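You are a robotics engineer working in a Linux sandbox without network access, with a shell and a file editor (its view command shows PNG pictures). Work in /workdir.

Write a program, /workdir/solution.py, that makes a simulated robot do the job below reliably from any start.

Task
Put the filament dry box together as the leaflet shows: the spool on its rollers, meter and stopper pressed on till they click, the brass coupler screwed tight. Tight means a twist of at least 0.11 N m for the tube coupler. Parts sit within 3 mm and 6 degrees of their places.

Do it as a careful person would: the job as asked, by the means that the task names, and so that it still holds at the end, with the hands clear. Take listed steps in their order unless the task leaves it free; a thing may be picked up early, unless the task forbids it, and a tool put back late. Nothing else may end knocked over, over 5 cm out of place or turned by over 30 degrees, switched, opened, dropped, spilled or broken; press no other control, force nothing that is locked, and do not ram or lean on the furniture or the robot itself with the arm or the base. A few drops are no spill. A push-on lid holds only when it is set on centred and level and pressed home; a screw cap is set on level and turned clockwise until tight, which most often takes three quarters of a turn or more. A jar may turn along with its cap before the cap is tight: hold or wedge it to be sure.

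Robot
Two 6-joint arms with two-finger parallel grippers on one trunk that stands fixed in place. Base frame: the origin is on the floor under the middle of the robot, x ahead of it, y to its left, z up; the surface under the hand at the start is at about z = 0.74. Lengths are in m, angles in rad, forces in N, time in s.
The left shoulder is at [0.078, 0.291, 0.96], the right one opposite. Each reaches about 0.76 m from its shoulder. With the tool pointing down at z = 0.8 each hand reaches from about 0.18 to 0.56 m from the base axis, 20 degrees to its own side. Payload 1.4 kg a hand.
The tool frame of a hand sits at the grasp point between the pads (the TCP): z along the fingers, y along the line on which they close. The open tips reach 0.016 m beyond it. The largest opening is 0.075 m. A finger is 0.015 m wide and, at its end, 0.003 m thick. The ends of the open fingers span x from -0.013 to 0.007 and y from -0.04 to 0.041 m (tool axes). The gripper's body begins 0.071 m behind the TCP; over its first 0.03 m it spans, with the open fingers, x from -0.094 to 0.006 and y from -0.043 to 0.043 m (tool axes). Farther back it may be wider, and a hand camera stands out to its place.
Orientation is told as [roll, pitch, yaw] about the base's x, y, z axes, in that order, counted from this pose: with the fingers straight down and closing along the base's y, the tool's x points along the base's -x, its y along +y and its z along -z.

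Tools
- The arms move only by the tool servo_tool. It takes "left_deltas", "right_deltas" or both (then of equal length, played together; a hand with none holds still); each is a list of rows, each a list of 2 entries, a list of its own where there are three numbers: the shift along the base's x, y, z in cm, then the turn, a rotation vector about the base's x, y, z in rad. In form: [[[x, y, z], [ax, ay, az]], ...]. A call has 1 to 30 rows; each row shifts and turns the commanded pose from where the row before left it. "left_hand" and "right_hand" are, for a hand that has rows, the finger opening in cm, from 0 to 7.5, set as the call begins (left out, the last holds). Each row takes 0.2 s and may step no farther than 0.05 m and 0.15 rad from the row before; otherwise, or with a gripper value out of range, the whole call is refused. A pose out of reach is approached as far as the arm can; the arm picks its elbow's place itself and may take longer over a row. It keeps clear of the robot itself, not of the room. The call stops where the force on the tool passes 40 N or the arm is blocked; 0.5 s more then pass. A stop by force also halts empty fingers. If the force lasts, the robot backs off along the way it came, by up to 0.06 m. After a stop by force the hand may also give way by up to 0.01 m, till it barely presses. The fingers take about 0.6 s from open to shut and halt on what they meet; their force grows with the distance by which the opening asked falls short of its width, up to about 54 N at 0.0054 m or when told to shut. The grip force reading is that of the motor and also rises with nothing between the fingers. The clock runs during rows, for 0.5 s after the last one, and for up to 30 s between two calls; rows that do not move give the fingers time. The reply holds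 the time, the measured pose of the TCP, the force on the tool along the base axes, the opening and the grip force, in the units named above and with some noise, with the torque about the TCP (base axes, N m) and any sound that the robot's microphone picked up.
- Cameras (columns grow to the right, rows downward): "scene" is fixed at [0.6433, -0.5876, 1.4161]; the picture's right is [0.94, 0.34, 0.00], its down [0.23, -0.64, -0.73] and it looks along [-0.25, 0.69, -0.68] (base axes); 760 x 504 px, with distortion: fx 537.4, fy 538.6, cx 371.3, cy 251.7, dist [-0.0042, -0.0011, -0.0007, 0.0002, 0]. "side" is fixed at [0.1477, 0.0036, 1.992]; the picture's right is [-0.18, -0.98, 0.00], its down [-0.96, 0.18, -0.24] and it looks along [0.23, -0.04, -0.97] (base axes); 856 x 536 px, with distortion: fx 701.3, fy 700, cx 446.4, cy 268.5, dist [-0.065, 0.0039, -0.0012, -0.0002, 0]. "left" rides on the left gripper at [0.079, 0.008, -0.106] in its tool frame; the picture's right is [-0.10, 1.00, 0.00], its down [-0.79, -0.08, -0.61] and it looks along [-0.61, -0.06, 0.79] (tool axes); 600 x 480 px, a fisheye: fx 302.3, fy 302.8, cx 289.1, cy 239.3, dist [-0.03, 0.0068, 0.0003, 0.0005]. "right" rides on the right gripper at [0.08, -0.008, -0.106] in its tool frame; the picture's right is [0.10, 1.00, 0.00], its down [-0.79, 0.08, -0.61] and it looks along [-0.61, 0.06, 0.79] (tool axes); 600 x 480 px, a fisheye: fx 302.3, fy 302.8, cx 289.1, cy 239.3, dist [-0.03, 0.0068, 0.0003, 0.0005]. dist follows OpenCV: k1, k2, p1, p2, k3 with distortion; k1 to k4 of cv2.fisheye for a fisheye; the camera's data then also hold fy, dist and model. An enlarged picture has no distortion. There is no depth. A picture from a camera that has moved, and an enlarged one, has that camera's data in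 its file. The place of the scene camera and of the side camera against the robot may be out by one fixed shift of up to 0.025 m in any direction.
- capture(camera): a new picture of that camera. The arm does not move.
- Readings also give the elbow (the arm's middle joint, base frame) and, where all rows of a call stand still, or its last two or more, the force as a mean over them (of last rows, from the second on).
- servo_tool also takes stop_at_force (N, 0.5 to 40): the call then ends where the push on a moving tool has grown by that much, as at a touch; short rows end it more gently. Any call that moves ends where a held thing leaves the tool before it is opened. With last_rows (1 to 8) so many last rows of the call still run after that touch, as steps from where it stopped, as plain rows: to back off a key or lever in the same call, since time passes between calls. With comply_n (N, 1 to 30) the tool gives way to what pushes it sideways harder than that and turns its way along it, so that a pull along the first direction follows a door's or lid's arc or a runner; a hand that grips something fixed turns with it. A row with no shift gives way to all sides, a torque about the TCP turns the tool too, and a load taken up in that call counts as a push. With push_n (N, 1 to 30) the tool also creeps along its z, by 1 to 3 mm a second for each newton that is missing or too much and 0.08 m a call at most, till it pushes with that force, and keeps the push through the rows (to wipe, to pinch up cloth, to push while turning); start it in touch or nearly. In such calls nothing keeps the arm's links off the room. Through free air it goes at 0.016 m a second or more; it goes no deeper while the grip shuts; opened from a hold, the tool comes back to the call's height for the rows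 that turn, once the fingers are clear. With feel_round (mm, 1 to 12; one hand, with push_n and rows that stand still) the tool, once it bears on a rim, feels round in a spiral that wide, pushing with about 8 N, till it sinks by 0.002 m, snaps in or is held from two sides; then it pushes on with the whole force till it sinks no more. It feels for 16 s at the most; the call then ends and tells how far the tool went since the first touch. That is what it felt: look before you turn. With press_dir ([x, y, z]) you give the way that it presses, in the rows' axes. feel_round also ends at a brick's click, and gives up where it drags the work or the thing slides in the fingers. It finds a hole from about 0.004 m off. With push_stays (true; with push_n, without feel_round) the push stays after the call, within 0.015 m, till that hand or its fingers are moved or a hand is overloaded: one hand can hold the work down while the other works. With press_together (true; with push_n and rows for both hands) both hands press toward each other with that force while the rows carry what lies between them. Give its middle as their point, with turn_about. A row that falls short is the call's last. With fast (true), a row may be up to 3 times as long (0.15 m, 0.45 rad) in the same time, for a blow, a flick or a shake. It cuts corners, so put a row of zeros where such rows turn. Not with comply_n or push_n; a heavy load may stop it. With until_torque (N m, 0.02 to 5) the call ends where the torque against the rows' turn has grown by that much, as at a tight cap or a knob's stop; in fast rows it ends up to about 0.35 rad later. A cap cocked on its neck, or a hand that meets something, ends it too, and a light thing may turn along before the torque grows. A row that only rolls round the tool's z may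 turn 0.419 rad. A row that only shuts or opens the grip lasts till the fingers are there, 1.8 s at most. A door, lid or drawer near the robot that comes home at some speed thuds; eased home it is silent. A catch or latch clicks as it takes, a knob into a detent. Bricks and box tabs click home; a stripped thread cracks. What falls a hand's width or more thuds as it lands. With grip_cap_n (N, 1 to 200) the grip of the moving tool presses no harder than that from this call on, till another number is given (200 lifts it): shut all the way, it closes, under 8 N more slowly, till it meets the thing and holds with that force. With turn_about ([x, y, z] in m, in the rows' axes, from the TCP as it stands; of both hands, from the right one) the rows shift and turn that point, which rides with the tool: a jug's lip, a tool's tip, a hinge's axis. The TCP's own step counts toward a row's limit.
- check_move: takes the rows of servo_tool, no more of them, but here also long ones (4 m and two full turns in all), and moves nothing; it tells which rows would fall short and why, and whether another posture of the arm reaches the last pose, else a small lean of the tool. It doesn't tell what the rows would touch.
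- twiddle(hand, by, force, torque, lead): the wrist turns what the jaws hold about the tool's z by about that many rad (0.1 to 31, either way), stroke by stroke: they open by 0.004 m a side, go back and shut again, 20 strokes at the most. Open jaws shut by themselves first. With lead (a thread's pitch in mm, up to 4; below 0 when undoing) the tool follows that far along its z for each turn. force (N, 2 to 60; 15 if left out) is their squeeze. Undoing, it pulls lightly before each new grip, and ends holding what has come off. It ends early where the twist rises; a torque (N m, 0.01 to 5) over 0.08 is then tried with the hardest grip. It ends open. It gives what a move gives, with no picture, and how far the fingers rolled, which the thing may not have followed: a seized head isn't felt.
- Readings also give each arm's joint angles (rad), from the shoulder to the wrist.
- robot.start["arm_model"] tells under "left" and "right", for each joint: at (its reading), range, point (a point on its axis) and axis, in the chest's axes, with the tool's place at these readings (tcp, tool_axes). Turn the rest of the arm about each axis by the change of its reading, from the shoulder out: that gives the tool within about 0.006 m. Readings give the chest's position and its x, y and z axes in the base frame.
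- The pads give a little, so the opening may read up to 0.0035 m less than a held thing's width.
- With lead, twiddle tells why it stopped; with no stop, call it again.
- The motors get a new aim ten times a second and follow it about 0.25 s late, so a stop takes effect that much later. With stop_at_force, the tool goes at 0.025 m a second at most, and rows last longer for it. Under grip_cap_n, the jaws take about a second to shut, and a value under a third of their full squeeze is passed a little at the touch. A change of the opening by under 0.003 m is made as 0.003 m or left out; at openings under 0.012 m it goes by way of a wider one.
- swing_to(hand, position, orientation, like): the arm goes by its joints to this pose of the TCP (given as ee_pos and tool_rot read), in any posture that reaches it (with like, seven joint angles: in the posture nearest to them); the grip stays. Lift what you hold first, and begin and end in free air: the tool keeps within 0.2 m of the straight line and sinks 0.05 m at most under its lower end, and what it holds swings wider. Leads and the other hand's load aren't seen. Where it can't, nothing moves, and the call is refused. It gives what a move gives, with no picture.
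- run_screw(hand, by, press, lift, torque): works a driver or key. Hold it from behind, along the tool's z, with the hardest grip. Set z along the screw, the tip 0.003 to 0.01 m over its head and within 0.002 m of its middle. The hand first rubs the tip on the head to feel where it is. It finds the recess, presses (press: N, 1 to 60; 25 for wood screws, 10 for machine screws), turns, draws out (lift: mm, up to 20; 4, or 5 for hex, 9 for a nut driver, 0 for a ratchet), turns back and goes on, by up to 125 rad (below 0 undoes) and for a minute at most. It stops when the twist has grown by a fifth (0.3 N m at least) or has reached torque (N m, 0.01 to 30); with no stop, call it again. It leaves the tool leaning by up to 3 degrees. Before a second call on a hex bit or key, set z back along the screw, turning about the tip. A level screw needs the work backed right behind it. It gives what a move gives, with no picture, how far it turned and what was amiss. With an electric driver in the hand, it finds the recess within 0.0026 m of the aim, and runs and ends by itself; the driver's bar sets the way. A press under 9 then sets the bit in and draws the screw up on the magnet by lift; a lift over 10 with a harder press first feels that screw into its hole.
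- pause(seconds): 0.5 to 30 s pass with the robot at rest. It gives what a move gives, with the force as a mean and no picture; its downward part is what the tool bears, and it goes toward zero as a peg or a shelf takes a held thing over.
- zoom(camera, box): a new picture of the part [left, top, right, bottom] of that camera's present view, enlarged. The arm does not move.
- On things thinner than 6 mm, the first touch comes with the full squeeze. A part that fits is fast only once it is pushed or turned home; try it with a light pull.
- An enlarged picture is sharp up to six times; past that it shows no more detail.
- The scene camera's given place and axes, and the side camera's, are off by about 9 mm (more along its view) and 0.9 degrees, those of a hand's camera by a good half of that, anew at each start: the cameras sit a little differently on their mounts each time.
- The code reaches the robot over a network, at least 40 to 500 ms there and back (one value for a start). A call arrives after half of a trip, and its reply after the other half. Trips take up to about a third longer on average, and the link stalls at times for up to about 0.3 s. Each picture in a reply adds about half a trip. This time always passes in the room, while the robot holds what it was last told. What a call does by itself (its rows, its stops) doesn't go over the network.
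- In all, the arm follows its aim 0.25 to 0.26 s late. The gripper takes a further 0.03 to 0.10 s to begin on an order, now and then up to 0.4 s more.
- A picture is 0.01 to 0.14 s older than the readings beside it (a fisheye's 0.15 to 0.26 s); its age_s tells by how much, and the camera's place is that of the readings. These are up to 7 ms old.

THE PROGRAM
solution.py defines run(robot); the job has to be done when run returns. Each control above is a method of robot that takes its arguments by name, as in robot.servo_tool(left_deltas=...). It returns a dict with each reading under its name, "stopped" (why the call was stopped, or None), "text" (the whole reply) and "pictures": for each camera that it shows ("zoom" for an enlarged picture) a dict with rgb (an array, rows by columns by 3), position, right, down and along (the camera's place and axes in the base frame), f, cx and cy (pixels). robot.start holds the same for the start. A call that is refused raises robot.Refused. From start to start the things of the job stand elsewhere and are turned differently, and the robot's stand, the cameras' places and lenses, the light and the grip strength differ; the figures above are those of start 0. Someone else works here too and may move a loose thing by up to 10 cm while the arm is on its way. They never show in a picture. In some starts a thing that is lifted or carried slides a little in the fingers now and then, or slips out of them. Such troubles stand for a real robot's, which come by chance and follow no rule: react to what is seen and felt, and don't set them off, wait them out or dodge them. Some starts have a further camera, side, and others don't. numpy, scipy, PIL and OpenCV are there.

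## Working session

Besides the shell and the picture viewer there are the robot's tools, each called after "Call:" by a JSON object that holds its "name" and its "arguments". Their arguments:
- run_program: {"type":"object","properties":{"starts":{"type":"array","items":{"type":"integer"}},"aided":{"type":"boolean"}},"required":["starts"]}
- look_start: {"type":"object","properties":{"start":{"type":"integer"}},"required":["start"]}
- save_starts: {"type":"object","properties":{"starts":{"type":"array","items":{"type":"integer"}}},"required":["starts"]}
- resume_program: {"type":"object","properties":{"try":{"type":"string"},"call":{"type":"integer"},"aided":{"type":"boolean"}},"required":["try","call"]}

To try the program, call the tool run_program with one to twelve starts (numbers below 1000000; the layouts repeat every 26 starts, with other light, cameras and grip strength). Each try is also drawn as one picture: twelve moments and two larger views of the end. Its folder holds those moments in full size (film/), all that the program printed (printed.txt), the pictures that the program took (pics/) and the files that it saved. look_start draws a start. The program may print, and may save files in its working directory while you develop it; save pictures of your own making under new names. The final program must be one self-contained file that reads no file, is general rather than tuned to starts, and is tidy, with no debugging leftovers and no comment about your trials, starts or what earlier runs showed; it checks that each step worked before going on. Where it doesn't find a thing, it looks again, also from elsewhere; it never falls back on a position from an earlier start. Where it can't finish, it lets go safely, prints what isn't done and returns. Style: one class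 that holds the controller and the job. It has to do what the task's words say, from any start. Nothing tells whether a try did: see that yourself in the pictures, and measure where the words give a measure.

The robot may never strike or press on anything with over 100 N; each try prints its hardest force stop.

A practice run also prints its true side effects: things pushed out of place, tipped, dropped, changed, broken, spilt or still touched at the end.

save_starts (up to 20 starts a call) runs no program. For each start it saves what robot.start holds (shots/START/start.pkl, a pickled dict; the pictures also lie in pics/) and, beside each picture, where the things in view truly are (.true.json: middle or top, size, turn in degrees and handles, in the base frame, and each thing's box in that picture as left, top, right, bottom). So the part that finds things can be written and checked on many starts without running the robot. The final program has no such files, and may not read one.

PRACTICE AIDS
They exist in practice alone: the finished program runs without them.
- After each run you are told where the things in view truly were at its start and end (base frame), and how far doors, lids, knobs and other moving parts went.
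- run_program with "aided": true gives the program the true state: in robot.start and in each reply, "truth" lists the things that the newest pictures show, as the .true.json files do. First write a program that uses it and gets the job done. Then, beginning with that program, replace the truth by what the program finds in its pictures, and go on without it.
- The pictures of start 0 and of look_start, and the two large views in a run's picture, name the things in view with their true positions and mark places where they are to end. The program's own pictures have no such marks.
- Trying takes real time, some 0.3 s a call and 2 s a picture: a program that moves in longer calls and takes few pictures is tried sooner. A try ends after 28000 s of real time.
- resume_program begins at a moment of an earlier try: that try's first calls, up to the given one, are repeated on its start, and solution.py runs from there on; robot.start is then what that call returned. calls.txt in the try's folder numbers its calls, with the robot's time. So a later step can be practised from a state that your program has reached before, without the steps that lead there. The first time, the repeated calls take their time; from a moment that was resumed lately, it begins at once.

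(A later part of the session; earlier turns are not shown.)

```bash
cd /workdir && ls -la . src dev runs && cat src/a_geometry.py
```

```text
.:
total 44
drwxr-xr-x  9 agent agent 4096 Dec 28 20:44 .
drwxr-xr-x 22 root  root  4096 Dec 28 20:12 ..
drwxr-xr-x  3 agent agent 4096 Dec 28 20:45 dev
drwxr-xr-x  2 agent agent 4096 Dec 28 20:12 pics
drwxr-xr-x 10 agent agent 4096 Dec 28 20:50 runs
drwxr-xr-x 28 agent agent 4096 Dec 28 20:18 shots
-rw-r--r--  1 agent agent 1336 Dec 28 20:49 solution.py
drwxr-xr-x  2 agent agent 4096 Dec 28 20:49 src
drwxr-xr-x  3 agent agent 4096 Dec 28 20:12 start0
drwxr-xr-x  2 agent agent 4096 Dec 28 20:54 tmp

dev:
total 28
drwxr-xr-x 3 agent agent 4096 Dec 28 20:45 .
drwxr-xr-x 9 agent agent 4096 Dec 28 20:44 ..
drwxr-xr-x 2 agent agent 4096 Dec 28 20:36 __pycache__
-rw-r--r-- 1 agent agent 7359 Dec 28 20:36 common.py
-rw-r--r-- 1 agent agent 2772 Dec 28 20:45 eng.py
-rw-r--r-- 1 agent agent  792 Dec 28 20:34 mont.py

runs:
total 40
drwxr-xr-x 10 agent agent 4096 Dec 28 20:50 .
drwxr-xr-x  9 agent agent 4096 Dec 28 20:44 ..
drwxr-xr-x  4 agent agent 4096 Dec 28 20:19 003_start0
drwxr-xr-x  4 agent agent 4096 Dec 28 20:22 004_start3
drwxr-xr-x  4 agent agent 4096 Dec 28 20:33 005_start19
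drwxr-xr-x  4 agent agent 4096 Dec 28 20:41 006_start13
drwxr-xr-x  4 agent agent 4096 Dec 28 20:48 007_start19
drwxr-xr-x  4 agent agent 4096 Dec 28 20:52 008_start1
drwxr-xr-x  4 agent agent 4096 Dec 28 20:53 008_start16
drwxr-xr-x  4 agent agent 4096 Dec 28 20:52 008_start8

src:
total 32
drwxr-xr-x 2 agent agent  4096 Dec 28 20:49 .
drwxr-xr-x 9 agent agent  4096 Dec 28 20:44 ..
-rw-r--r-- 1 agent agent  3730 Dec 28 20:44 a_geometry.py
-rw-r--r-- 1 agent agent 12331 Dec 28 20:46 b_fit.py
-rw-r--r-- 1 agent agent  3766 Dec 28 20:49 c_models.py
"""Assemble the filament dry box as its leaflet shows, with two arms and their hand cameras."""
import itertools
from types import SimpleNamespace as Record

import cv2
import numpy as np
from scipy.spatial import ConvexHull
from scipy.spatial.transform import Rotation

MM = 1e-3
DEG = np.pi / 180
X, Y, Z = np.eye(3)


# ---------------------------------------------------------------- poses

def turn(vector):
    """Rotation matrix of a rotation vector."""
    return cv2.Rodrigues(np.asarray(vector, float))[0]


def turn_of(matrix):
    """Rotation vector of a rotation matrix."""
    return Rotation.from_matrix(matrix[:3, :3]).as_rotvec()


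def pose(rotation=np.eye(3), position=(0, 0, 0)):
    result = np.eye(4)
    result[:3, :3], result[:3, 3] = rotation, position
    return result


def shift(vector):
    return pose(position=vector)


def spin(vector):
    return pose(turn(vector))


def inverse(frame):
    return pose(frame[:3, :3].T, -frame[:3, :3].T @ frame[:3, 3])


def carry(frame, points):
    return np.asarray(points) @ frame[:3, :3].T + frame[:3, 3]


def unit(vector):
    return vector / np.maximum(np.linalg.norm(vector, axis=-1, keepdims=True), 1e-12)


def length(vector):
    return np.linalg.norm(vector, axis=-1)


def nudged(frame, step):
    """The frame shifted by step[:3] and turned about its own origin by step[3:], in outer axes."""
    return pose(turn(step[3:]) @ frame[:3, :3], frame[:3, 3] + step[:3])


def between(start, end):
    """The step that takes one frame to another, as nudged() reads it."""
    return np.r_[end[:3, 3] - start[:3, 3], turn_of(end[:3, :3] @ start[:3, :3].T)]


def swing(start, end):
    """The shortest rotation that takes one direction to another."""
    axis = np.cross(start, end)
    return turn(unit(axis) * np.arctan2(length(axis), start @ end))


def heading(frame, axis=0):
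    return np.arctan2(frame[1, axis], frame[0, axis])


def standing(position, yaw=0.0):
    return pose(turn(Z * yaw), position)


def lean(frame):
    """Angle between a frame's z and the vertical."""
    return np.arccos(np.clip(frame[2, 2], -1, 1))


# ---------------------------------------------------------------- cameras

def lens_pose(picture):
    left, _, right = np.linalg.svd(np.c_[picture["right"], picture["down"], picture["along"]])
    return pose(left @ right, picture["position"])


def project(lens, points):
    """Pixels of points given in the camera's axes."""
    x, y, z = np.moveaxis(np.asarray(points, float), -1, 0)
    k = lens.get("dist")
    if lens.get("model") == "fisheye":
        radius = np.maximum(np.hypot(x, y), 1e-12)
        angle = np.arctan2(radius, z)
        scale = angle * np.polyval([*k[::-1], 1], angle ** 2) / radius
    else:
        z = np.maximum(z, 1e-4)
        scale = 1 / z
        if k is not None:
            scale = scale * np.polyval([k[4], k[1], k[0], 1], np.minimum((x * x + y * y) / z ** 2, 2))
    return np.stack([lens["f"] * x * scale + lens["cx"], lens.get("fy", lens["f"]) * y * scale + lens["cy"]], -1)


def sight_lines(lens, pixels):
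    """Unit directions, in the camera's axes, of pixels."""
    pixels = np.asarray(pixels, float)
    flat = (pixels - [lens["cx"], lens["cy"]]) / [lens["f"], lens.get("fy", lens["f"])]
    seen = length(flat)[..., None]
    true, k = seen, lens.get("dist")
    if lens.get("model") == "fisheye":
        for _ in range(5):
            true = seen / np.polyval([*k[::-1], 1], true ** 2)
        return np.concatenate([unit(flat) * np.sin(true), np.cos(true)], -1)
    if k is not None:
        for _ in range(5):
            true = seen / np.polyval([k[4], k[1], k[0], 1], true ** 2)
    return unit(np.concatenate([unit(flat) * true, np.ones_like(true)], -1))
```

```bash
cd /workdir && cat src/b_fit.py src/c_models.py
```

```text
# ---------------------------------------------------------------- colours

# Each paint as ranges of log(red / green), log(blue / green) and log(brightness / the wood's).
PAINTS = {
    "teal": ((-9, -0.30), (-0.32, 0.17), (-9, 9)),
    "red": ((0.62, 9), (-0.35, 0.4), (-9, 9)),
    "blue": ((-9, -0.22), (0.22, 9), (-9, 9)),
    "purple": ((0.12, 9), (0.12, 9), (-9, 9)),
    "brass": ((-0.1, 0.75), (-9, -0.52), (-9, 9)),
    "white": ((-0.08, 0.14), (-0.17, 0.1), (-0.75, 9)),
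    "grey": ((-0.1, 0.13), (-0.17, 0.12), (-1.7, 0.15)),
    "granule": ((-0.05, 0.6), (-0.8, 0.05), (-1.7, 0.15)),
    "black": ((-0.3, 0.35), (-0.45, 0.3), (-9, -1.0)),
    "display": ((-0.14, 0.04), (-0.3, -0.04), (-0.9, 9)),
    "card": ((0.17, 0.55), (-0.7, -0.2), (-1.9, 0.1)),
    "finger": ((-0.2, 0.2), (-0.33, 0.2), (-9, -0.35)),
    "any": ((-9, 9), (-9, 9), (-9, 9)),
}
PAINT_NAMES = list(PAINTS)
PAINT_RANGES = np.array(list(PAINTS.values()), np.float32)
WOOD_CHROMA = np.array([0.17, -0.31])


def wood_tone(rgb):
    """Log colour of the table's wood in a picture: the white balance and brightness reference."""
    tones = np.log(rgb[::4, ::4].reshape(-1, 3) + 4.0)
    red, blue = tones[:, 0] - tones[:, 1], tones[:, 2] - tones[:, 1]
    wood = tones[(red > 0.03) & (red < 0.36) & (blue < -0.14) & (blue > -0.55)]
    if len(wood) < 300:
        return None
    wood = wood[wood[:, 1] >= np.median(wood[:, 1])]
    green = np.median(wood[:, 1])
    red, blue = np.median(wood[:, [0, 2]] - wood[:, [1]], 0) - WOOD_CHROMA
    return np.array([green + red, green, green + blue], np.float32)


def likeness(tones, paint):
    """How well balanced log colours match a paint (an index into PAINTS), from 0 to 1."""
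    features = np.stack([tones[..., 0] - tones[..., 1], tones[..., 2] - tones[..., 1], tones[..., 1]], -1)
    ranges = PAINT_RANGES[paint]
    inside = np.minimum(features - ranges[..., 0], ranges[..., 1] - features) / np.float32([0.06, 0.06, 0.3])
    return np.clip(0.5 + inside, 0, 1).min(-1)


def blurred(view, sigma):
    sigma = 0.7 * 1.5 ** max(0, round(np.log(sigma / 0.7) / np.log(1.5)))
    if sigma not in view.cache:
        view.cache[sigma] = cv2.GaussianBlur(view.rgb.astype(np.float32), (0, 0), sigma)
    return view.cache[sigma]


def paint_mask(view, paint, sigma=0.7):
    return likeness(np.log(blurred(view, sigma) + 4) - view.tone, PAINT_NAMES.index(paint)) > 0.5


# ---------------------------------------------------------------- shapes

def block(x, y, z):
    return np.array(list(itertools.product(x, y, z)), float)


def lathe(profile, centre=(0, 0), sides=36):
    """Corner points of a body of revolution about z, from (radius, height) pairs."""
    angles = np.arange(sides) * 2 * np.pi / sides
    return np.array([[centre[0] + r * np.cos(a), centre[1] + r * np.sin(a), z] for r, z in profile for a in angles])


def slab(half_x, half_y, corner, heights):
    """Corner points of a plate with rounded corners."""
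    angles = np.linspace(0, np.pi / 2, 6)
    return np.array([[sx * (half_x - corner * (1 - np.cos(a))), sy * (half_y - corner * (1 - np.sin(a))), z]
                     for sx in (-1, 1) for sy in (-1, 1) for a in angles for z in heights])


def shape(*solids):
    """A union of convex solids, each given as (paint, corner points in mm), with its edges."""
    corners, ends, sides, planes, paints = [], [], [], [], []
    for paint, points in solids:
        hull = ConvexHull(points * MM)
        _, first, face = np.unique(np.round(hull.equations, 6) + 0.0, axis=0, return_index=True, return_inverse=True)
        face = face.ravel()
        for i, k in itertools.product(range(len(face)), range(3)):
            j = hull.neighbors[i, k]
            if face[i] < face[j]:
                ends.append(np.delete(hull.simplices[i], k) + sum(map(len, corners)))
                sides.append(hull.equations[[i, j], :3])
        corners.append(points * MM)
        planes.append(hull.equations[first])
        paints.append(PAINT_NAMES.index(paint))
    corners, sides = np.concatenate(corners), np.array(sides)
    low, high = corners.min(0), corners.max(0)
    return Record(corners=corners, ends=np.array(ends), sides=sides, planes=planes, paints=paints, low=low, high=high,
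                  sharp=(sides[:, 0] * sides[:, 1]).sum(1) < np.cos(24 * DEG), centre=(low + high) / 2)


def cast(model, origin, directions):
    """Distance, paint and normal of what rays meet first on a shape (inf and -1 for a miss)."""
    count = len(directions)
    nearest, paints, normals = np.full(count, np.inf), np.full(count, -1), np.zeros((count, 3))
    for planes, paint in zip(model.planes, model.paints):
        slope = directions @ planes[:, :3].T
        slope[np.abs(slope) < 1e-9] = 1e-9
        reach = -(planes[:, :3] @ origin + planes[:, 3]) / slope
        entries = np.where(slope < 0, reach, -np.inf)
        face = entries.argmax(1)
        entry = entries[np.arange(count), face]
        hit = (entry > 0) & (entry < np.minimum(np.where(slope > 0, reach, np.inf).min(1), nearest))
        nearest[hit], paints[hit], normals[hit] = entry[hit], paint, planes[face[hit], :3]
    return nearest, paints, normals


def hidden(view, points, skip=None, slack=0.0):
    """Which points lie behind one of the shapes that are known to stand in a view."""
    eye = view.pose[:3, 3]
    covered = np.zeros(len(points), bool)
    for model, frame in view.blockers:
        if model is not skip:
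            back = inverse(frame)
            covered |= cast(model, carry(back, eye), unit(points - eye) @ back[:3, :3].T)[0] < length(points - eye) + slack
    return covered


def in_picture(view, points, border=3):
    local = carry(inverse(view.pose), points)
    pixels = project(view.lens, local)
    height, width = view.rgb.shape[:2]
    inside = (local[:, 2] > 0.02) & (pixels > border).all(1) & (pixels < [width - border, height - border]).all(1)
    if view.lens.get("model") == "fisheye":
        inside &= unit(local)[:, 2] > np.cos(60 * DEG)
    return inside


def visible_edges(model, frame, view, grain, count):
    """Points along the edges of a shape that a view should show, with the paints on their two sides."""
    eye = carry(inverse(frame), view.pose[:3, 3])
    start, end = model.corners[model.ends[:, 0]], model.corners[model.ends[:, 1]]
    facing = ((eye - start)[:, None] * model.sides).sum(2) > 0
    chosen = np.flatnonzero((facing[:, 0] != facing[:, 1]) | (facing[:, 0] & model.sharp))
    spans = length(np.cross(end - start, unit(start - eye)))[chosen]
    marks = (np.arange(count) + 0.5) / count * spans.sum()
    slot = np.searchsorted(np.cumsum(spans), marks)
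    edge, share = chosen[slot], (1 - (np.cumsum(spans)[slot] - marks) / spans[slot])[:, None]
    points = start[edge] * (1 - share) + end[edge] * share
    along = unit(end - start)[edge]
    across = unit(np.cross(along, points - eye))
    rays = unit(np.concatenate([points - grain * across, points + grain * across, points]) - eye)
    depth, paint, normal = (a.reshape(3, count, *a.shape[1:]) for a in cast(model, eye, rays))
    keep = (depth[2] > length(points - eye) - 0.4 * MM) & in_picture(view, carry(frame, points))
    keep &= (paint[0] != paint[1]) | ((paint[0] >= 0) & ((normal[0] * normal[1]).sum(1) < np.cos(30 * DEG)))
    for side in (-1, 1):
        rest = np.flatnonzero(keep)
        keep[rest] = ~hidden(view, carry(frame, points[rest] + side * (grain + MM) * across[rest]), model, MM)
    rise = (normal[1] - normal[0]) @ frame[2, :3]
    return Record(points=points[keep], along=along[keep], across=across[keep], paint=paint[:2, keep], rise=rise[keep],
                  edge=edge[keep], share=share[keep])


def match_edges(edges, frame, view, reach):
    """For each edge point, the offset across the edge (pixels) of the best matching edge in the picture."""
    to_lens = inverse(view.pose) @ frame
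    pixels = project(view.lens, carry(to_lens, edges.points))
    along = unit(project(view.lens, carry(to_lens, edges.points + 1e-4 * edges.along)) - pixels)
    sideways = (project(view.lens, carry(to_lens, edges.points + 1e-4 * edges.across)) - pixels) / 1e-4
    normal = unit(sideways - along * (sideways * along).sum(1, keepdims=True))
    scale = np.median((sideways * normal).sum(1))
    step = max(0.8, reach * scale / 10)
    taps = np.arange(-13, 14) * step
    grid = (pixels[:, None, None] + taps[None, :, None, None] * normal[:, None, None]
            + np.array([-1.5, 0, 1.5])[None, None, :, None] * step * along[:, None, None])
    grid = grid.reshape(len(pixels), -1, 2).astype(np.float32)
    strip = cv2.remap(blurred(view, 0.8 * step), grid, None, cv2.INTER_LINEAR, borderMode=cv2.BORDER_REPLICATE)
    strip = strip.reshape(len(pixels), len(taps), 3, 3).mean(2)
    tones = np.log(strip + 4) - view.tone
    slope = strip[:, 2:] - strip[:, :-2]
    steep = length(slope)
    contrast = steep[:, 2:-2] / (length(strip[:, 3:-3]) + 30)
    score = contrast ** 2 / (contrast ** 2 + 0.05 ** 2)
    score *= (steep[:, 2:-2] >= steep[:, 1:-3]) & (steep[:, 2:-2] > steep[:, 3:-1])
    flanks = (tones[:, 1:-5], tones[:, 5:-1])
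    for side in (0, 1):
        own, other = edges.paint[side][:, None], edges.paint[1 - side][:, None]
        score *= np.where(own >= 0, 0.1 + 0.9 * likeness(flanks[side], own), 1 - 0.7 * likeness(flanks[side], other))
    crease = (edges.paint[0] == edges.paint[1])[:, None]
    score *= np.where(crease & (edges.rise[:, None] * np.sign(slope[:, 2:-2, 1]) < -0.25), 0.15, 1)
    best = (score * np.exp(-0.5 * (taps[3:-3] / max(reach * scale * 0.7, 2)) ** 2)).argmax(1)
    rows = np.arange(len(best))
    before, peak, after = (steep[rows, best + k] for k in (1, 2, 3))
    offset = taps[best + 3] + step * np.clip(0.5 * (before - after) / np.minimum(before - 2 * peak + after, -1e-6), -1, 1)
    return Record(pixels=pixels + offset[:, None] * normal, normal=normal, score=score[rows, best], scale=scale,
                  crease=crease[:, 0])


def edge_gaps(edges, matches, frame, view):
    """Distances (m, at the shape) between projected edge points and their matches."""
    pixels = project(view.lens, carry(inverse(view.pose) @ frame, edges.points))
    return ((matches.pixels - pixels) * matches.normal).sum(1) / matches.scale


def fit(model, start, views, spread, reaches=(8, 4, 2, 1, 1), count=500, prior=None):
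    """Pose of a shape that lays its edges on those in the views.

    spread is the uncertainty of the prior pose (start, unless given) as six standard deviations or as a covariance;
    reaches are the search widths in mm. The result's support is the share of the expected edges that was found.
    """
    prior = start if prior is None else prior
    spread = np.asarray(spread, float)
    stiffness = np.diag(spread ** -2) if spread.ndim == 1 else np.linalg.inv(spread)
    frame, found, normal = start, [], stiffness
    for reach in np.array(reaches) * MM:
        found, independent = [], 60 * min(1.0, MM / reach)
        for view in views:
            pixel = length(carry(frame, model.centre) - view.pose[:3, 3]) / view.lens["f"]
            edges = visible_edges(model, frame, view, max(1.3 * pixel, 0.12 * reach, 0.3 * MM), count)
            if len(edges.points) >= 8:
                found.append((edges, match_edges(edges, frame, view, reach), view, max(0.2 * reach, 0.5 * pixel)))
        for _ in range(4):
            normal, pull = stiffness.copy(), stiffness @ between(frame, prior)
            for edges, matches, view, sigma in found:
                gaps = edge_gaps(edges, matches, frame, view)
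                slopes = np.stack([gaps - edge_gaps(edges, matches, nudged(frame, 1e-5 * e), view) for e in np.eye(6)], 1) / 1e-5
                weight = matches.score / (1 + (gaps / (1.5 * sigma)) ** 2) / sigma ** 2 * independent / count
                normal += slopes.T @ (slopes * weight[:, None])
                pull += slopes.T @ (gaps * weight)
            frame = nudged(frame, np.linalg.solve(normal, pull))
    hits = [m.score * (np.abs(edge_gaps(e, m, frame, v)) < max(2 * sigma, 0.5 * MM)) for e, m, v, sigma in found]
    hits = np.concatenate(hits) if hits else np.zeros(0)
    return Record(pose=frame, support=hits.sum() / (len(hits) + 0.04 * count), seen=len(hits) / count,
                  covariance=np.linalg.inv(normal), found=found)


# ---------------------------------------------------------------- the kit and the gripper (mm)

def base_shape():
    solids = [("teal", slab(102, 48, 6, (0, 7)))]
    for s in (-1, 1):
        for x0, x1, c0, c1 in ((-95, -39.4, 2, 1.5), (-32.6, 32.6, 1.5, 1.5), (39.4, 95, 1.5, 2)):
            solids.append(("teal", np.r_[block((x0, x1), (s * 31, s * 40), (1, 25)),
                                         block((x0 + c0, x1 - c1), (s * 31, s * 38), (28.8,))]))
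        solids += [("teal", block((-95, 95), (s * 31, s * 40), (1, 19))),
                   ("teal", block((-95, 95), (s * 38, s * 40), (1, 24.9))),
                   ("teal", block((s * 62, s * 65.5), (-31, 31), (1, 23.7))),
                   ("teal", block((s * 90.5, s * 94), (-31, 31), (1, 23.7)))]
        solids += [("teal", block((e * 62, e * 94), (s * 26.5, s * 31), (1, 23.7))) for e in (-1, 1)]
    return shape(*solids)


def hood_shape():
    solids = [("teal", slab(99, 44, 4, (140.3, 143))),
              ("teal", np.r_[slab(21.8, 6.8, 2, (142, 165)), slab(20.3, 5.3, 1, (166.8,))]),
              ("white", lathe([(4.9, 142), (4.9, 150.2), (3.9, 151.2)], (46, -22), 20)),
              ("brass", lathe([(5, 142), (5, 150), (4, 151)], (76, 16), 20))]
    ring = lathe([(20.8, 142), (20.8, 149.3), (24.3, 142), (24.3, 149.3)], (-62, 0), 24).reshape(4, 24, 3)
    solids += [("teal", np.r_[ring[:, k - 1], ring[:, k]]) for k in range(24)]
    for s in (-1, 1):
        solids += [("teal", block((-98.6, 98.6), (s * 41.2, s * 44), (0, 6))),
                   ("teal", block((s * 96.3, s * 98.7), (-43.9, 43.9), (0, 6)))]
    return shape(*solids)


def both_ends(*solids):
    return [(paint, points * [1, 1, s]) for paint, points in solids for s in (-1, 1)]


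SHAPES = {
    "base": base_shape(),
    "hood": hood_shape(),
    "roller": shape(("white", lathe([(8, -25), (8, 25)], sides=24)),
                    *both_ends(("white", lathe([(8, 24), (10.5, 26.5), (10.5, 29.6)], sides=24)),
                               ("any", lathe([(2.3, 27), (2.3, 36.5)], sides=16)))),
    "spool": shape(("purple", lathe([(53.7, -19.5), (53.7, 19.5)], sides=48)),
                   *both_ends(("card", lathe([(60, 19.5), (60, 22)], sides=48)),
                              ("black", lathe([(16, 0), (16, 22.05)], sides=24)))),
    "cartridge": shape(("grey", np.r_[slab(11, 25, 2, (-27.8, 27.8)), slab(9.8, 23.8, 1, (-29, 29))]),
                       ("granule", block((-11.05, 11.05), (-22.5, 22.5), (-23.5, 23.5))),
                       ("granule", block((-8.3, 8.3), (-25.05, 25.05), (-23.5, 23.5)))),
    "meter": shape(("black", lathe([(20.5, -8), (20.5, 7), (19.5, 8)])),
                   ("display", block((-15, 15), (-8.6, 8.6), (0, 8.05)))),
    "stopper": shape(("red", lathe([(8.5, -7.7), (8.5, 6.2), (7, 7.7)])),
                     ("black", lathe([(5, -7.75), (5, 0)], sides=24))),
    "coupler": shape(("brass", lathe([(10.8, -9), (10.8, 2.2)])), ("blue", lathe([(5.9, 0), (5.9, 7)], sides=24)),
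                     ("blue", lathe([(6.9, 6.8), (6.9, 9)], sides=24))),
}
FINGER_SECTIONS = ((16, -4.1, 5.3, -0.3, 2), (14.5, -5.5, 6.5, -0.35, 2.5), (-13, -30, 6.8, 0.66, 7.5),
                   (-53.7, -66.1, 6.6, 3.25, 24.8))      # z, back x, front x, inner y, outer y
PALM = shape(("finger", block((-96, 9), (-70, 70), (-85, -50))), ("finger", lathe([(30, -200), (30, -80)], (-44, 0), 12)))


def fingers_shape(opening):
    half = opening / 2 / MM
    solids = []
    for s in (-1, 1):
        cuts = [block((back, front), (s * (half + inner), s * (half + outer)), (z,))
                for z, back, front, inner, outer in FINGER_SECTIONS]
        solids += [("finger", np.concatenate(cuts[:3])), ("finger", np.concatenate(cuts[2:]))]
    return shape(*solids)
```

```bash
cd /workdir && cat dev/common.py dev/eng.py dev/mont.py solution.py
```

```text
import numpy as np, cv2, pickle
from scipy.spatial.transform import Rotation as Rot
R0=np.diag([-1.,1,-1])
def rv(v): return cv2.Rodrigues(np.asarray(v,float))[0]
def logR(R): return Rot.from_matrix(R).as_rotvec()
def Rz(a): return rv([0,0,a])
def Ry(a): return rv([0,a,0])
def Rx(a): return rv([a,0,0])
def rpy2R(r): return Rz(r[2])@Ry(r[1])@Rx(r[0])@R0
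def R2rpy(R): return Rot.from_matrix(R@R0).as_euler('xyz')
def SE(R=np.eye(3),p=(0,0,0)):
    T=np.eye(4);T[:3,:3]=R;T[:3,3]=p;return T
def inv(T): return SE(T[:3,:3].T,-T[:3,:3].T@T[:3,3])
def tf(T,P): return np.asarray(P)@T[:3,:3].T+T[:3,3]
def camT(p):
    R=np.c_[p['right'],p['down'],p['along']]; u,_,v=np.linalg.svd(R); return SE(u@v,p['position'])
def proj(p,Pc):
    Pc=np.atleast_2d(Pc); x=Pc[:,0]/Pc[:,2]; y=Pc[:,1]/Pc[:,2]; d=p.get('dist'); m=p.get('model')
    if m=='fisheye':
        r=np.hypot(Pc[:,0],Pc[:,1]); th=np.arctan2(r,Pc[:,2]); t2=th*th
        td=th*(1+t2*(d[0]+t2*(d[1]+t2*(d[2]+t2*d[3])))); s=td/np.maximum(r,1e-12); x=Pc[:,0]*s;y=Pc[:,1]*s
    elif d is not None:
        r2=x*x+y*y; k=1+r2*(d[0]+r2*(d[1]+r2*d[4]))
        x,y=x*k+2*d[2]*x*y+d[3]*(r2+2*x*x), y*k+d[2]*(r2+2*y*y)+2*d[3]*x*y
    return np.c_[p['f']*x+p['cx'],p.get('fy',p['f'])*y+p['cy']]
def rays(p,uv):
    uv=np.atleast_2d(np.asarray(uv,float)); x=(uv[:,0]-p['cx'])/p['f']; y=(uv[:,1]-p['cy'])/p.get('fy',p['f']); d=p.get('dist'); m=p.get('model')
    if m=='fisheye':
        td=np.hypot(x,y); th=td.copy()
        for _ in range(8):
            t2=th*th; th=td/(1+t2*(d[0]+t2*(d[1]+t2*(d[2]+t2*d[3]))))
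        s=np.sin(th)/np.maximum(td,1e-12); return np.c_[x*s,y*s,np.cos(th)]
    if d is not None:
        x0,y0=x.copy(),y.copy()
        for _ in range(8):
            r2=x*x+y*y; k=1+r2*(d[0]+r2*(d[1]+r2*d[4]))
            x,y=(x0-2*d[2]*x*y-d[3]*(r2+2*x*x))/k,(y0-d[2]*(r2+2*y*y)-2*d[3]*x*y)/k
    v=np.c_[x,y,np.ones_like(x)]; return v/np.linalg.norm(v,axis=1,keepdims=True)
class Arm:
    def __init__(s,m,chest):
        k=[0,1,3,4,5,6]
        s.at=np.array(m['at'])[k]; s.rng=np.array(m['range'])[k]; s.pt=np.array(m['point'])[k]+chest; s.ax=np.array(m['axis'])[k]; s.ax/=np.linalg.norm(s.ax,axis=1,keepdims=True)
        u,_,v=np.linalg.svd(np.array(m['tool_axes']).T); s.T0=SE(u@v,np.array(m['tcp'])+chest)
    def chain(s,q):
        T=np.eye(4);P=[];A=[]
        for i in range(6):
            P.append(tf(T,s.pt[i]));A.append(T[:3,:3]@s.ax[i])
            R=rv(s.ax[i]*(q[i]-s.at[i])); T=T@SE(R,s.pt[i]-R@s.pt[i])
        return T@s.T0,np.array(P),np.array(A)
    def fk(s,q): return s.chain(q)[0]
    def jac(s,q):
        T,P,A=s.chain(q); return np.r_[np.cross(A,T[:3,3]-P).T,A.T]
class Bot:
    def __init__(s,robot):
        s.r=robot; s.last=dict(robot.start); s.log=[]; s.pics=[]
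        s.cmd={h:s.pose(h) for h in('left','right')}
        s.arm={h:Arm(robot.start['arm_model'][h],np.array(robot.start['chest position'])) for h in('left','right')}
        s.cams={c:p for c,p in robot.start['pictures'].items()}
    def pose(s,h): return SE(rpy2R(s.last[h+'_tool_rot']),s.last[h+'_ee_pos'])
    def q(s,h): return np.array(s.last[h+'_joint angles'])[[0,1,3,4,5,6]]
    def call(s,name,**k):
        r=getattr(s.r,name)(**k)
        if 't' in r: s.last={a:b for a,b in r.items() if a!='pictures'}
        s.log.append((name,k,{a:b for a,b in r.items() if a!='pictures'}))
        return r
    def rows(s,A,B,step=0.03,ang=0.1,n=None):
        d=B[:3,3]-A[:3,3]; w=logR(B[:3,:3]@A[:3,:3].T)
        n=n or max(1,int(np.ceil(max(np.linalg.norm(d)/step,np.linalg.norm(w)/ang))))
        return [[list(map(float,d*100/n)),list(map(float,w/n))]]*n
    def move(s,h,T,grip=None,step=0.03,ang=0.1,still=0,**k):
        rows=s.rows(s.cmd[h],T,step,ang)+[[[0,0,0],[0,0,0]]]*still
        if grip is not None: k[h+'_hand']=grip*100
        for i in range(0,len(rows),30): r=s.call('servo_tool',**{h+'_deltas':rows[i:i+30]},**k)
        s.cmd[h]=T.copy(); return r
    def err(s,h,T):
        P=s.pose(h); return np.round((P[:3,3]-T[:3,3])*1000,1),np.round(np.degrees(logR(P[:3,:3]@T[:3,:3].T)),2)
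    def shot(s,cam,box=None,tag=''):
        r=s.call('zoom',camera=cam,box=[int(round(b)) for b in box]) if box is not None else s.call('capture',camera=cam)
        p=dict(list(r['pictures'].values())[0]); p['cam']=cam; p['tag']=tag; p['box']=box; p['state']=dict(s.last); p['truth']=r.get('truth'); p['cmd']={h:T.copy() for h,T in s.cmd.items()}
        if box is None: s.cams[cam]=p
        s.pics.append(p); return p
    def look(s,cam,P,rad,tag=''):
        p=s.cams[cam]; Pc=tf(inv(camT(p)),P); c=proj(p,Pc)[0]; H,W=p['rgb'].shape[:2]
        h=max(rad/np.linalg.norm(Pc)*p['f'],H/12); w=h*W/H
        return s.shot(cam,[max(0,c[0]-w),max(0,c[1]-h),min(W,c[0]+w),min(H,c[1]+h)],tag)
    def thing(s,name,T=None):
        return [t for t in (T or s.r.start['truth']) if t['name']==name]
    def save(s,f='data.pkl'):
        pickle.dump(dict(pics=s.pics,log=s.log,start=dict(s.r.start)),open(f,'wb'))
def tool(p,yaw=0,pitch=0,roll=0): return SE(rpy2R(np.radians([roll,pitch,yaw])),p)
L1,L2,BETA=0.264,np.hypot(.245,.06),np.arctan2(.06,.245)
BASE={'left':np.array([.06,.3]),'right':np.array([.06,-.3])}
LO=np.array([-2.5,-1.53,0.035,-1.535,-1.535,-2.059]);HI=np.array([2.5,2.05,3.05,1.535,1.535,2.059])
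def ik(h,T):
    x,z,p=T[...,:3,0],T[...,:3,2],T[...,:3,3]
    W=p-.044*x-.1663*z; dx,dy=W[...,0]-BASE[h][0],W[...,1]-BASE[h][1]
    az=np.arctan2(dy,dx); c,s=np.cos(az),np.sin(az)
    zr,zt=z[...,0]*c+z[...,1]*s,z[...,1]*c-z[...,0]*s; xr,xt=x[...,0]*c+x[...,1]*s,x[...,1]*c-x[...,0]*s
    phi=np.arctan2(zr,z[...,2])%(2*np.pi); side=np.arcsin(np.clip(zt,-1,1))
    r=np.hypot(dx,dy)-.02-.074*np.sin(phi); u=W[...,2]-.96-.074*np.cos(phi)
    cg=(r*r+u*u-L1*L1-L2*L2)/(2*L1*L2); g=np.where(abs(cg)<1,np.arccos(np.clip(cg,-1,1)),np.nan)
    q2=np.arctan2(r,u)-np.arctan2(L2*np.sin(g),L1+L2*np.cos(g)); q3=g+BETA
    xa=xr*np.cos(phi)-x[...,2]*np.sin(phi); xb=xt*np.cos(side)-(xr*np.sin(phi)+x[...,2]*np.cos(phi))*np.sin(side)
    return np.stack([az,q2,q3,phi-q2-q3,side,np.arctan2(xb,xa)],-1)
def fkc(h,q,frames=False):
    A=SE(Rz(q[0]),[*BASE[h],.96]); B=A@SE(Ry(q[1]),[.02,0,0]); C=B@SE(Ry(q[2]),[0,0,L1]); D=C@SE(Ry(q[3]),[-.06,0,.245]); E=D@SE(Rx(-q[4]),[0,0,.074]); F=E@SE(Rz(q[5])); G=F@SE(p=[.044,0,.1663])
    return [A,B,C,D,E,F,G] if frames else G
def margin(h,T):
    q=ik(h,T); m=np.minimum(q-LO,HI-q).min(-1); return np.nan_to_num(np.minimum(m,q[...,2]-BETA-0.2),nan=-1)
CAM={'left':SE(rv([-.4965,-.547,1.601]),[.0796,.008,-.1062]),'right':SE(rv([-.5335,-.4835,1.4155]),[.0796,-.008,-.1062])}
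def goto(b,h,T,grip=None,still=0,**k):
    """joint-space path, as rows"""
    A=b.cmd[h]; qa,qb=ik(h,A),ik(h,T); assert margin(h,T)>0,('unreachable',qb)
    n=max(1,int(np.ceil(max(np.linalg.norm(T[:3,3]-A[:3,3])/0.025,np.abs(qb-qa).max()/0.08,np.linalg.norm(logR(T[:3,:3]@A[:3,:3].T))/0.09))))
    Ts=[A]+[fkc(h,qa+(qb-qa)*(i+1)/n) for i in range(n)]
    rows=[b.rows(a,c,n=1)[0] for a,c in zip(Ts,Ts[1:])]+[[[0,0,0],[0,0,0]]]*still
    if grip is not None: k[h+'_hand']=grip*100
    for i in range(0,len(rows),30):
        r=b.call('servo_tool',**{h+'_deltas':rows[i:i+30]},**k)
        if r['stopped'] or 'out of reach' in r['text']: print('!!',r['stopped'],[l for l in r['text'].split('\n') if 'reach' in l])
    b.cmd[h]=T.copy(); b.log[-1][2]['cmd']=(h,T.copy()); return r
import sys,pickle,glob; sys.path.insert(0,'/workdir/dev')
import os
for _f in sorted(glob.glob('/workdir/src/[a-c]*.py')): exec(compile(open(_f).read(),_f,'exec'))
from mont import mont
np.set_printoptions(suppress=True,precision=3,linewidth=170)
def mkview(p,tone=None):
    t=wood_tone(p['rgb']) if tone is None else tone
    return Record(rgb=p['rgb'],lens={k:v for k,v in p.items() if k in('f','fy','cx','cy','dist','model')},pose=lens_pose(p),tone=t if t is not None else np.log(np.float32([150,150,150])),cache={},blockers=[])
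def overlay(view,items,k=1,crop=False,gain=None):
    im=view.rgb.astype(np.float32); im=np.clip(im*(gain or 170/np.exp(view.tone[1])),0,255).astype(np.uint8)
    im=cv2.resize(im,None,fx=k,fy=k,interpolation=cv2.INTER_CUBIC); allp=[]
    for model,frame in items:
        pixel=length(carry(frame,model.centre)-view.pose[:3,3])/view.lens['f']
        e=visible_edges(model,frame,view,max(.3*MM,pixel*.5),900)
        px=(project(view.lens,carry(inverse(view.pose)@frame,e.points))+.5)*k-.5; allp.append(px)
        for x,y in px: cv2.circle(im,(int(x*16),int(y*16)),18,(255,0,255),-1,cv2.LINE_AA,4)
    if crop and sum(map(len,allp))>5:
        a=np.concatenate(allp); c=(a.min(0)+a.max(0))/2; h=int((a.max(0)-a.min(0)).max()*.56+8)
        im=cv2.getRectSubPix(im,(2*h,2*h),(float(int(c[0]))+.5,float(int(c[1]))+.5))
    return im
def fit_params(build,P,free,obs,reaches=(2,1.5,1,1,.7,.7),sig=3.):
    """obs: list of [frame,view]; joint refinement of shape parameters and poses"""
    P=dict(P); P0=dict(P)
    for reach in reaches:
        m=build(P); alt=[build({**P,k:P[k]+0.01}).corners for k in free]
        H=np.eye(len(free))/sig**2; g=np.array([P0[k]-P[k] for k in free])/sig**2; sup=[]
        for o in obs:
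            r=fit(m,o[0],[o[1]],[.02]*3+[.1]*3,(reach,reach),1500); o[0]=r.pose; sup.append(r.support)
            for e,ma,v,s in r.found:
                gaps=edge_gaps(e,ma,o[0],v); w=ma.score/(1+(gaps/(1.5*s))**2)/s**2*100/1500
                Jp=np.stack([gaps-edge_gaps(e,ma,nudged(o[0],1e-5*d),v) for d in np.eye(6)],1)/1e-5
                Jq=np.stack([gaps-edge_gaps(Record(points=c[m.ends[e.edge,0]]*(1-e.share)+c[m.ends[e.edge,1]]*e.share),ma,o[0],v) for c in alt],1)/.01
                A=Jp.T@(Jp*w[:,None])+np.diag(np.array([.02]*3+[.1]*3)**-2.); B=Jp.T@(Jq*w[:,None])
                H+=Jq.T@(Jq*w[:,None])-B.T@np.linalg.solve(A,B); g+=Jq.T@(gaps*w)-B.T@np.linalg.solve(A,Jp.T@(gaps*w))
        d=np.linalg.solve(H,g)
        for k,x in zip(free,d): P[k]+=x
    sd=np.sqrt(np.diag(np.linalg.inv(H)))
    print(' '.join(f'{k}={P[k]:.2f}({s:.2f})' for k,s in zip(free,sd))); print('support',np.round(sup,2))
    return P
def truthpose(t,dz=0): return standing(np.array(t['centre'])+[0,0,dz],t['yaw']*DEG)
import numpy as np, cv2, pickle, sys
def mont(ims,cols,w,out,labels=None):
    h=max(int(round(im.shape[0]*w/im.shape[1])) for im in ims)
    M=np.zeros((h*((len(ims)+cols-1)//cols),w*cols,3),np.uint8)
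    for k,im in enumerate(ims):
        hh=int(round(im.shape[0]*w/im.shape[1])); r=cv2.resize(im,(w,hh),interpolation=cv2.INTER_AREA if w<im.shape[1] else cv2.INTER_CUBIC)
        if labels is not None: cv2.putText(r,str(labels[k]),(3,14),0,0.45,(255,255,0),1,cv2.LINE_AA)
        M[(k//cols)*h:(k//cols)*h+hh,(k%cols)*w:(k%cols+1)*w]=r
    cv2.imwrite(out,M[...,::-1])
if __name__=='__main__':
    D=pickle.load(open(sys.argv[1]+'/data.pkl','rb')); idx=[int(a) for a in sys.argv[4:]]
    mont([D['pics'][i]['rgb'] for i in idx],int(sys.argv[2]),int(sys.argv[3]),'/workdir/tmp/m.png',idx)
import sys; sys.path.insert(0,'/workdir/dev')
from common import *
GP=np.array([[x,y,z] for x,y,z in [(0,.04,.016),(0,-.04,.016),(-.094,.06,-.045),(-.094,-.06,-.045),(0,.066,-.05),(0,-.066,-.05),(.1,0,-.1),(-.05,.05,-.03),(-.05,-.05,-.03),(-.14,0,-.16)]])
def run(robot):
    b=Bot(robot); rng=np.random.default_rng(1)
    park={'left':tool([0.25,0.5,0.98],yaw=45),'right':tool([0.25,-0.5,0.98],yaw=-45)}
    for h in park: b.shot(h,[190,160,390,360],tag='own')
    for h in park: goto(b,h,park[h])
    for cam in('scene','side'):
        if cam not in b.cams: continue
        T=b.shot(cam)['truth']
        for t in T:
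            if t['name']=='sample spool' or (t['name'] in("desiccant cartridge","outlet stopper","clear hood") and t["tilt"]>2): b.look(cam,t['centre'],max(t['size'])*0.55,'odd')
    B=np.array(b.thing('roller base')[0]['centre'])
    for h in park:
        n=0
        while n<22:
            T=tool([rng.uniform(.26,.55),B[1]+rng.uniform(-.2,.2),rng.uniform(.95,1.03)],rng.uniform(-150,150),rng.uniform(-35,8),rng.normal()*12)
            Pc=tf(inv(T@CAM[h]),B); P=tf(T,GP)
            if margin(h,T)<0.06 or P[:,0].min()<0.2 or P[:,0].max()>B[0]+.14 or not(-.55<Pc[1]/Pc[2]<-.22 and abs(Pc[0]/Pc[2])<.6): continue
            n+=1; goto(b,h,T,still=2); b.shot(h,tag='kin')
        goto(b,h,park[h])
    b.save()
```

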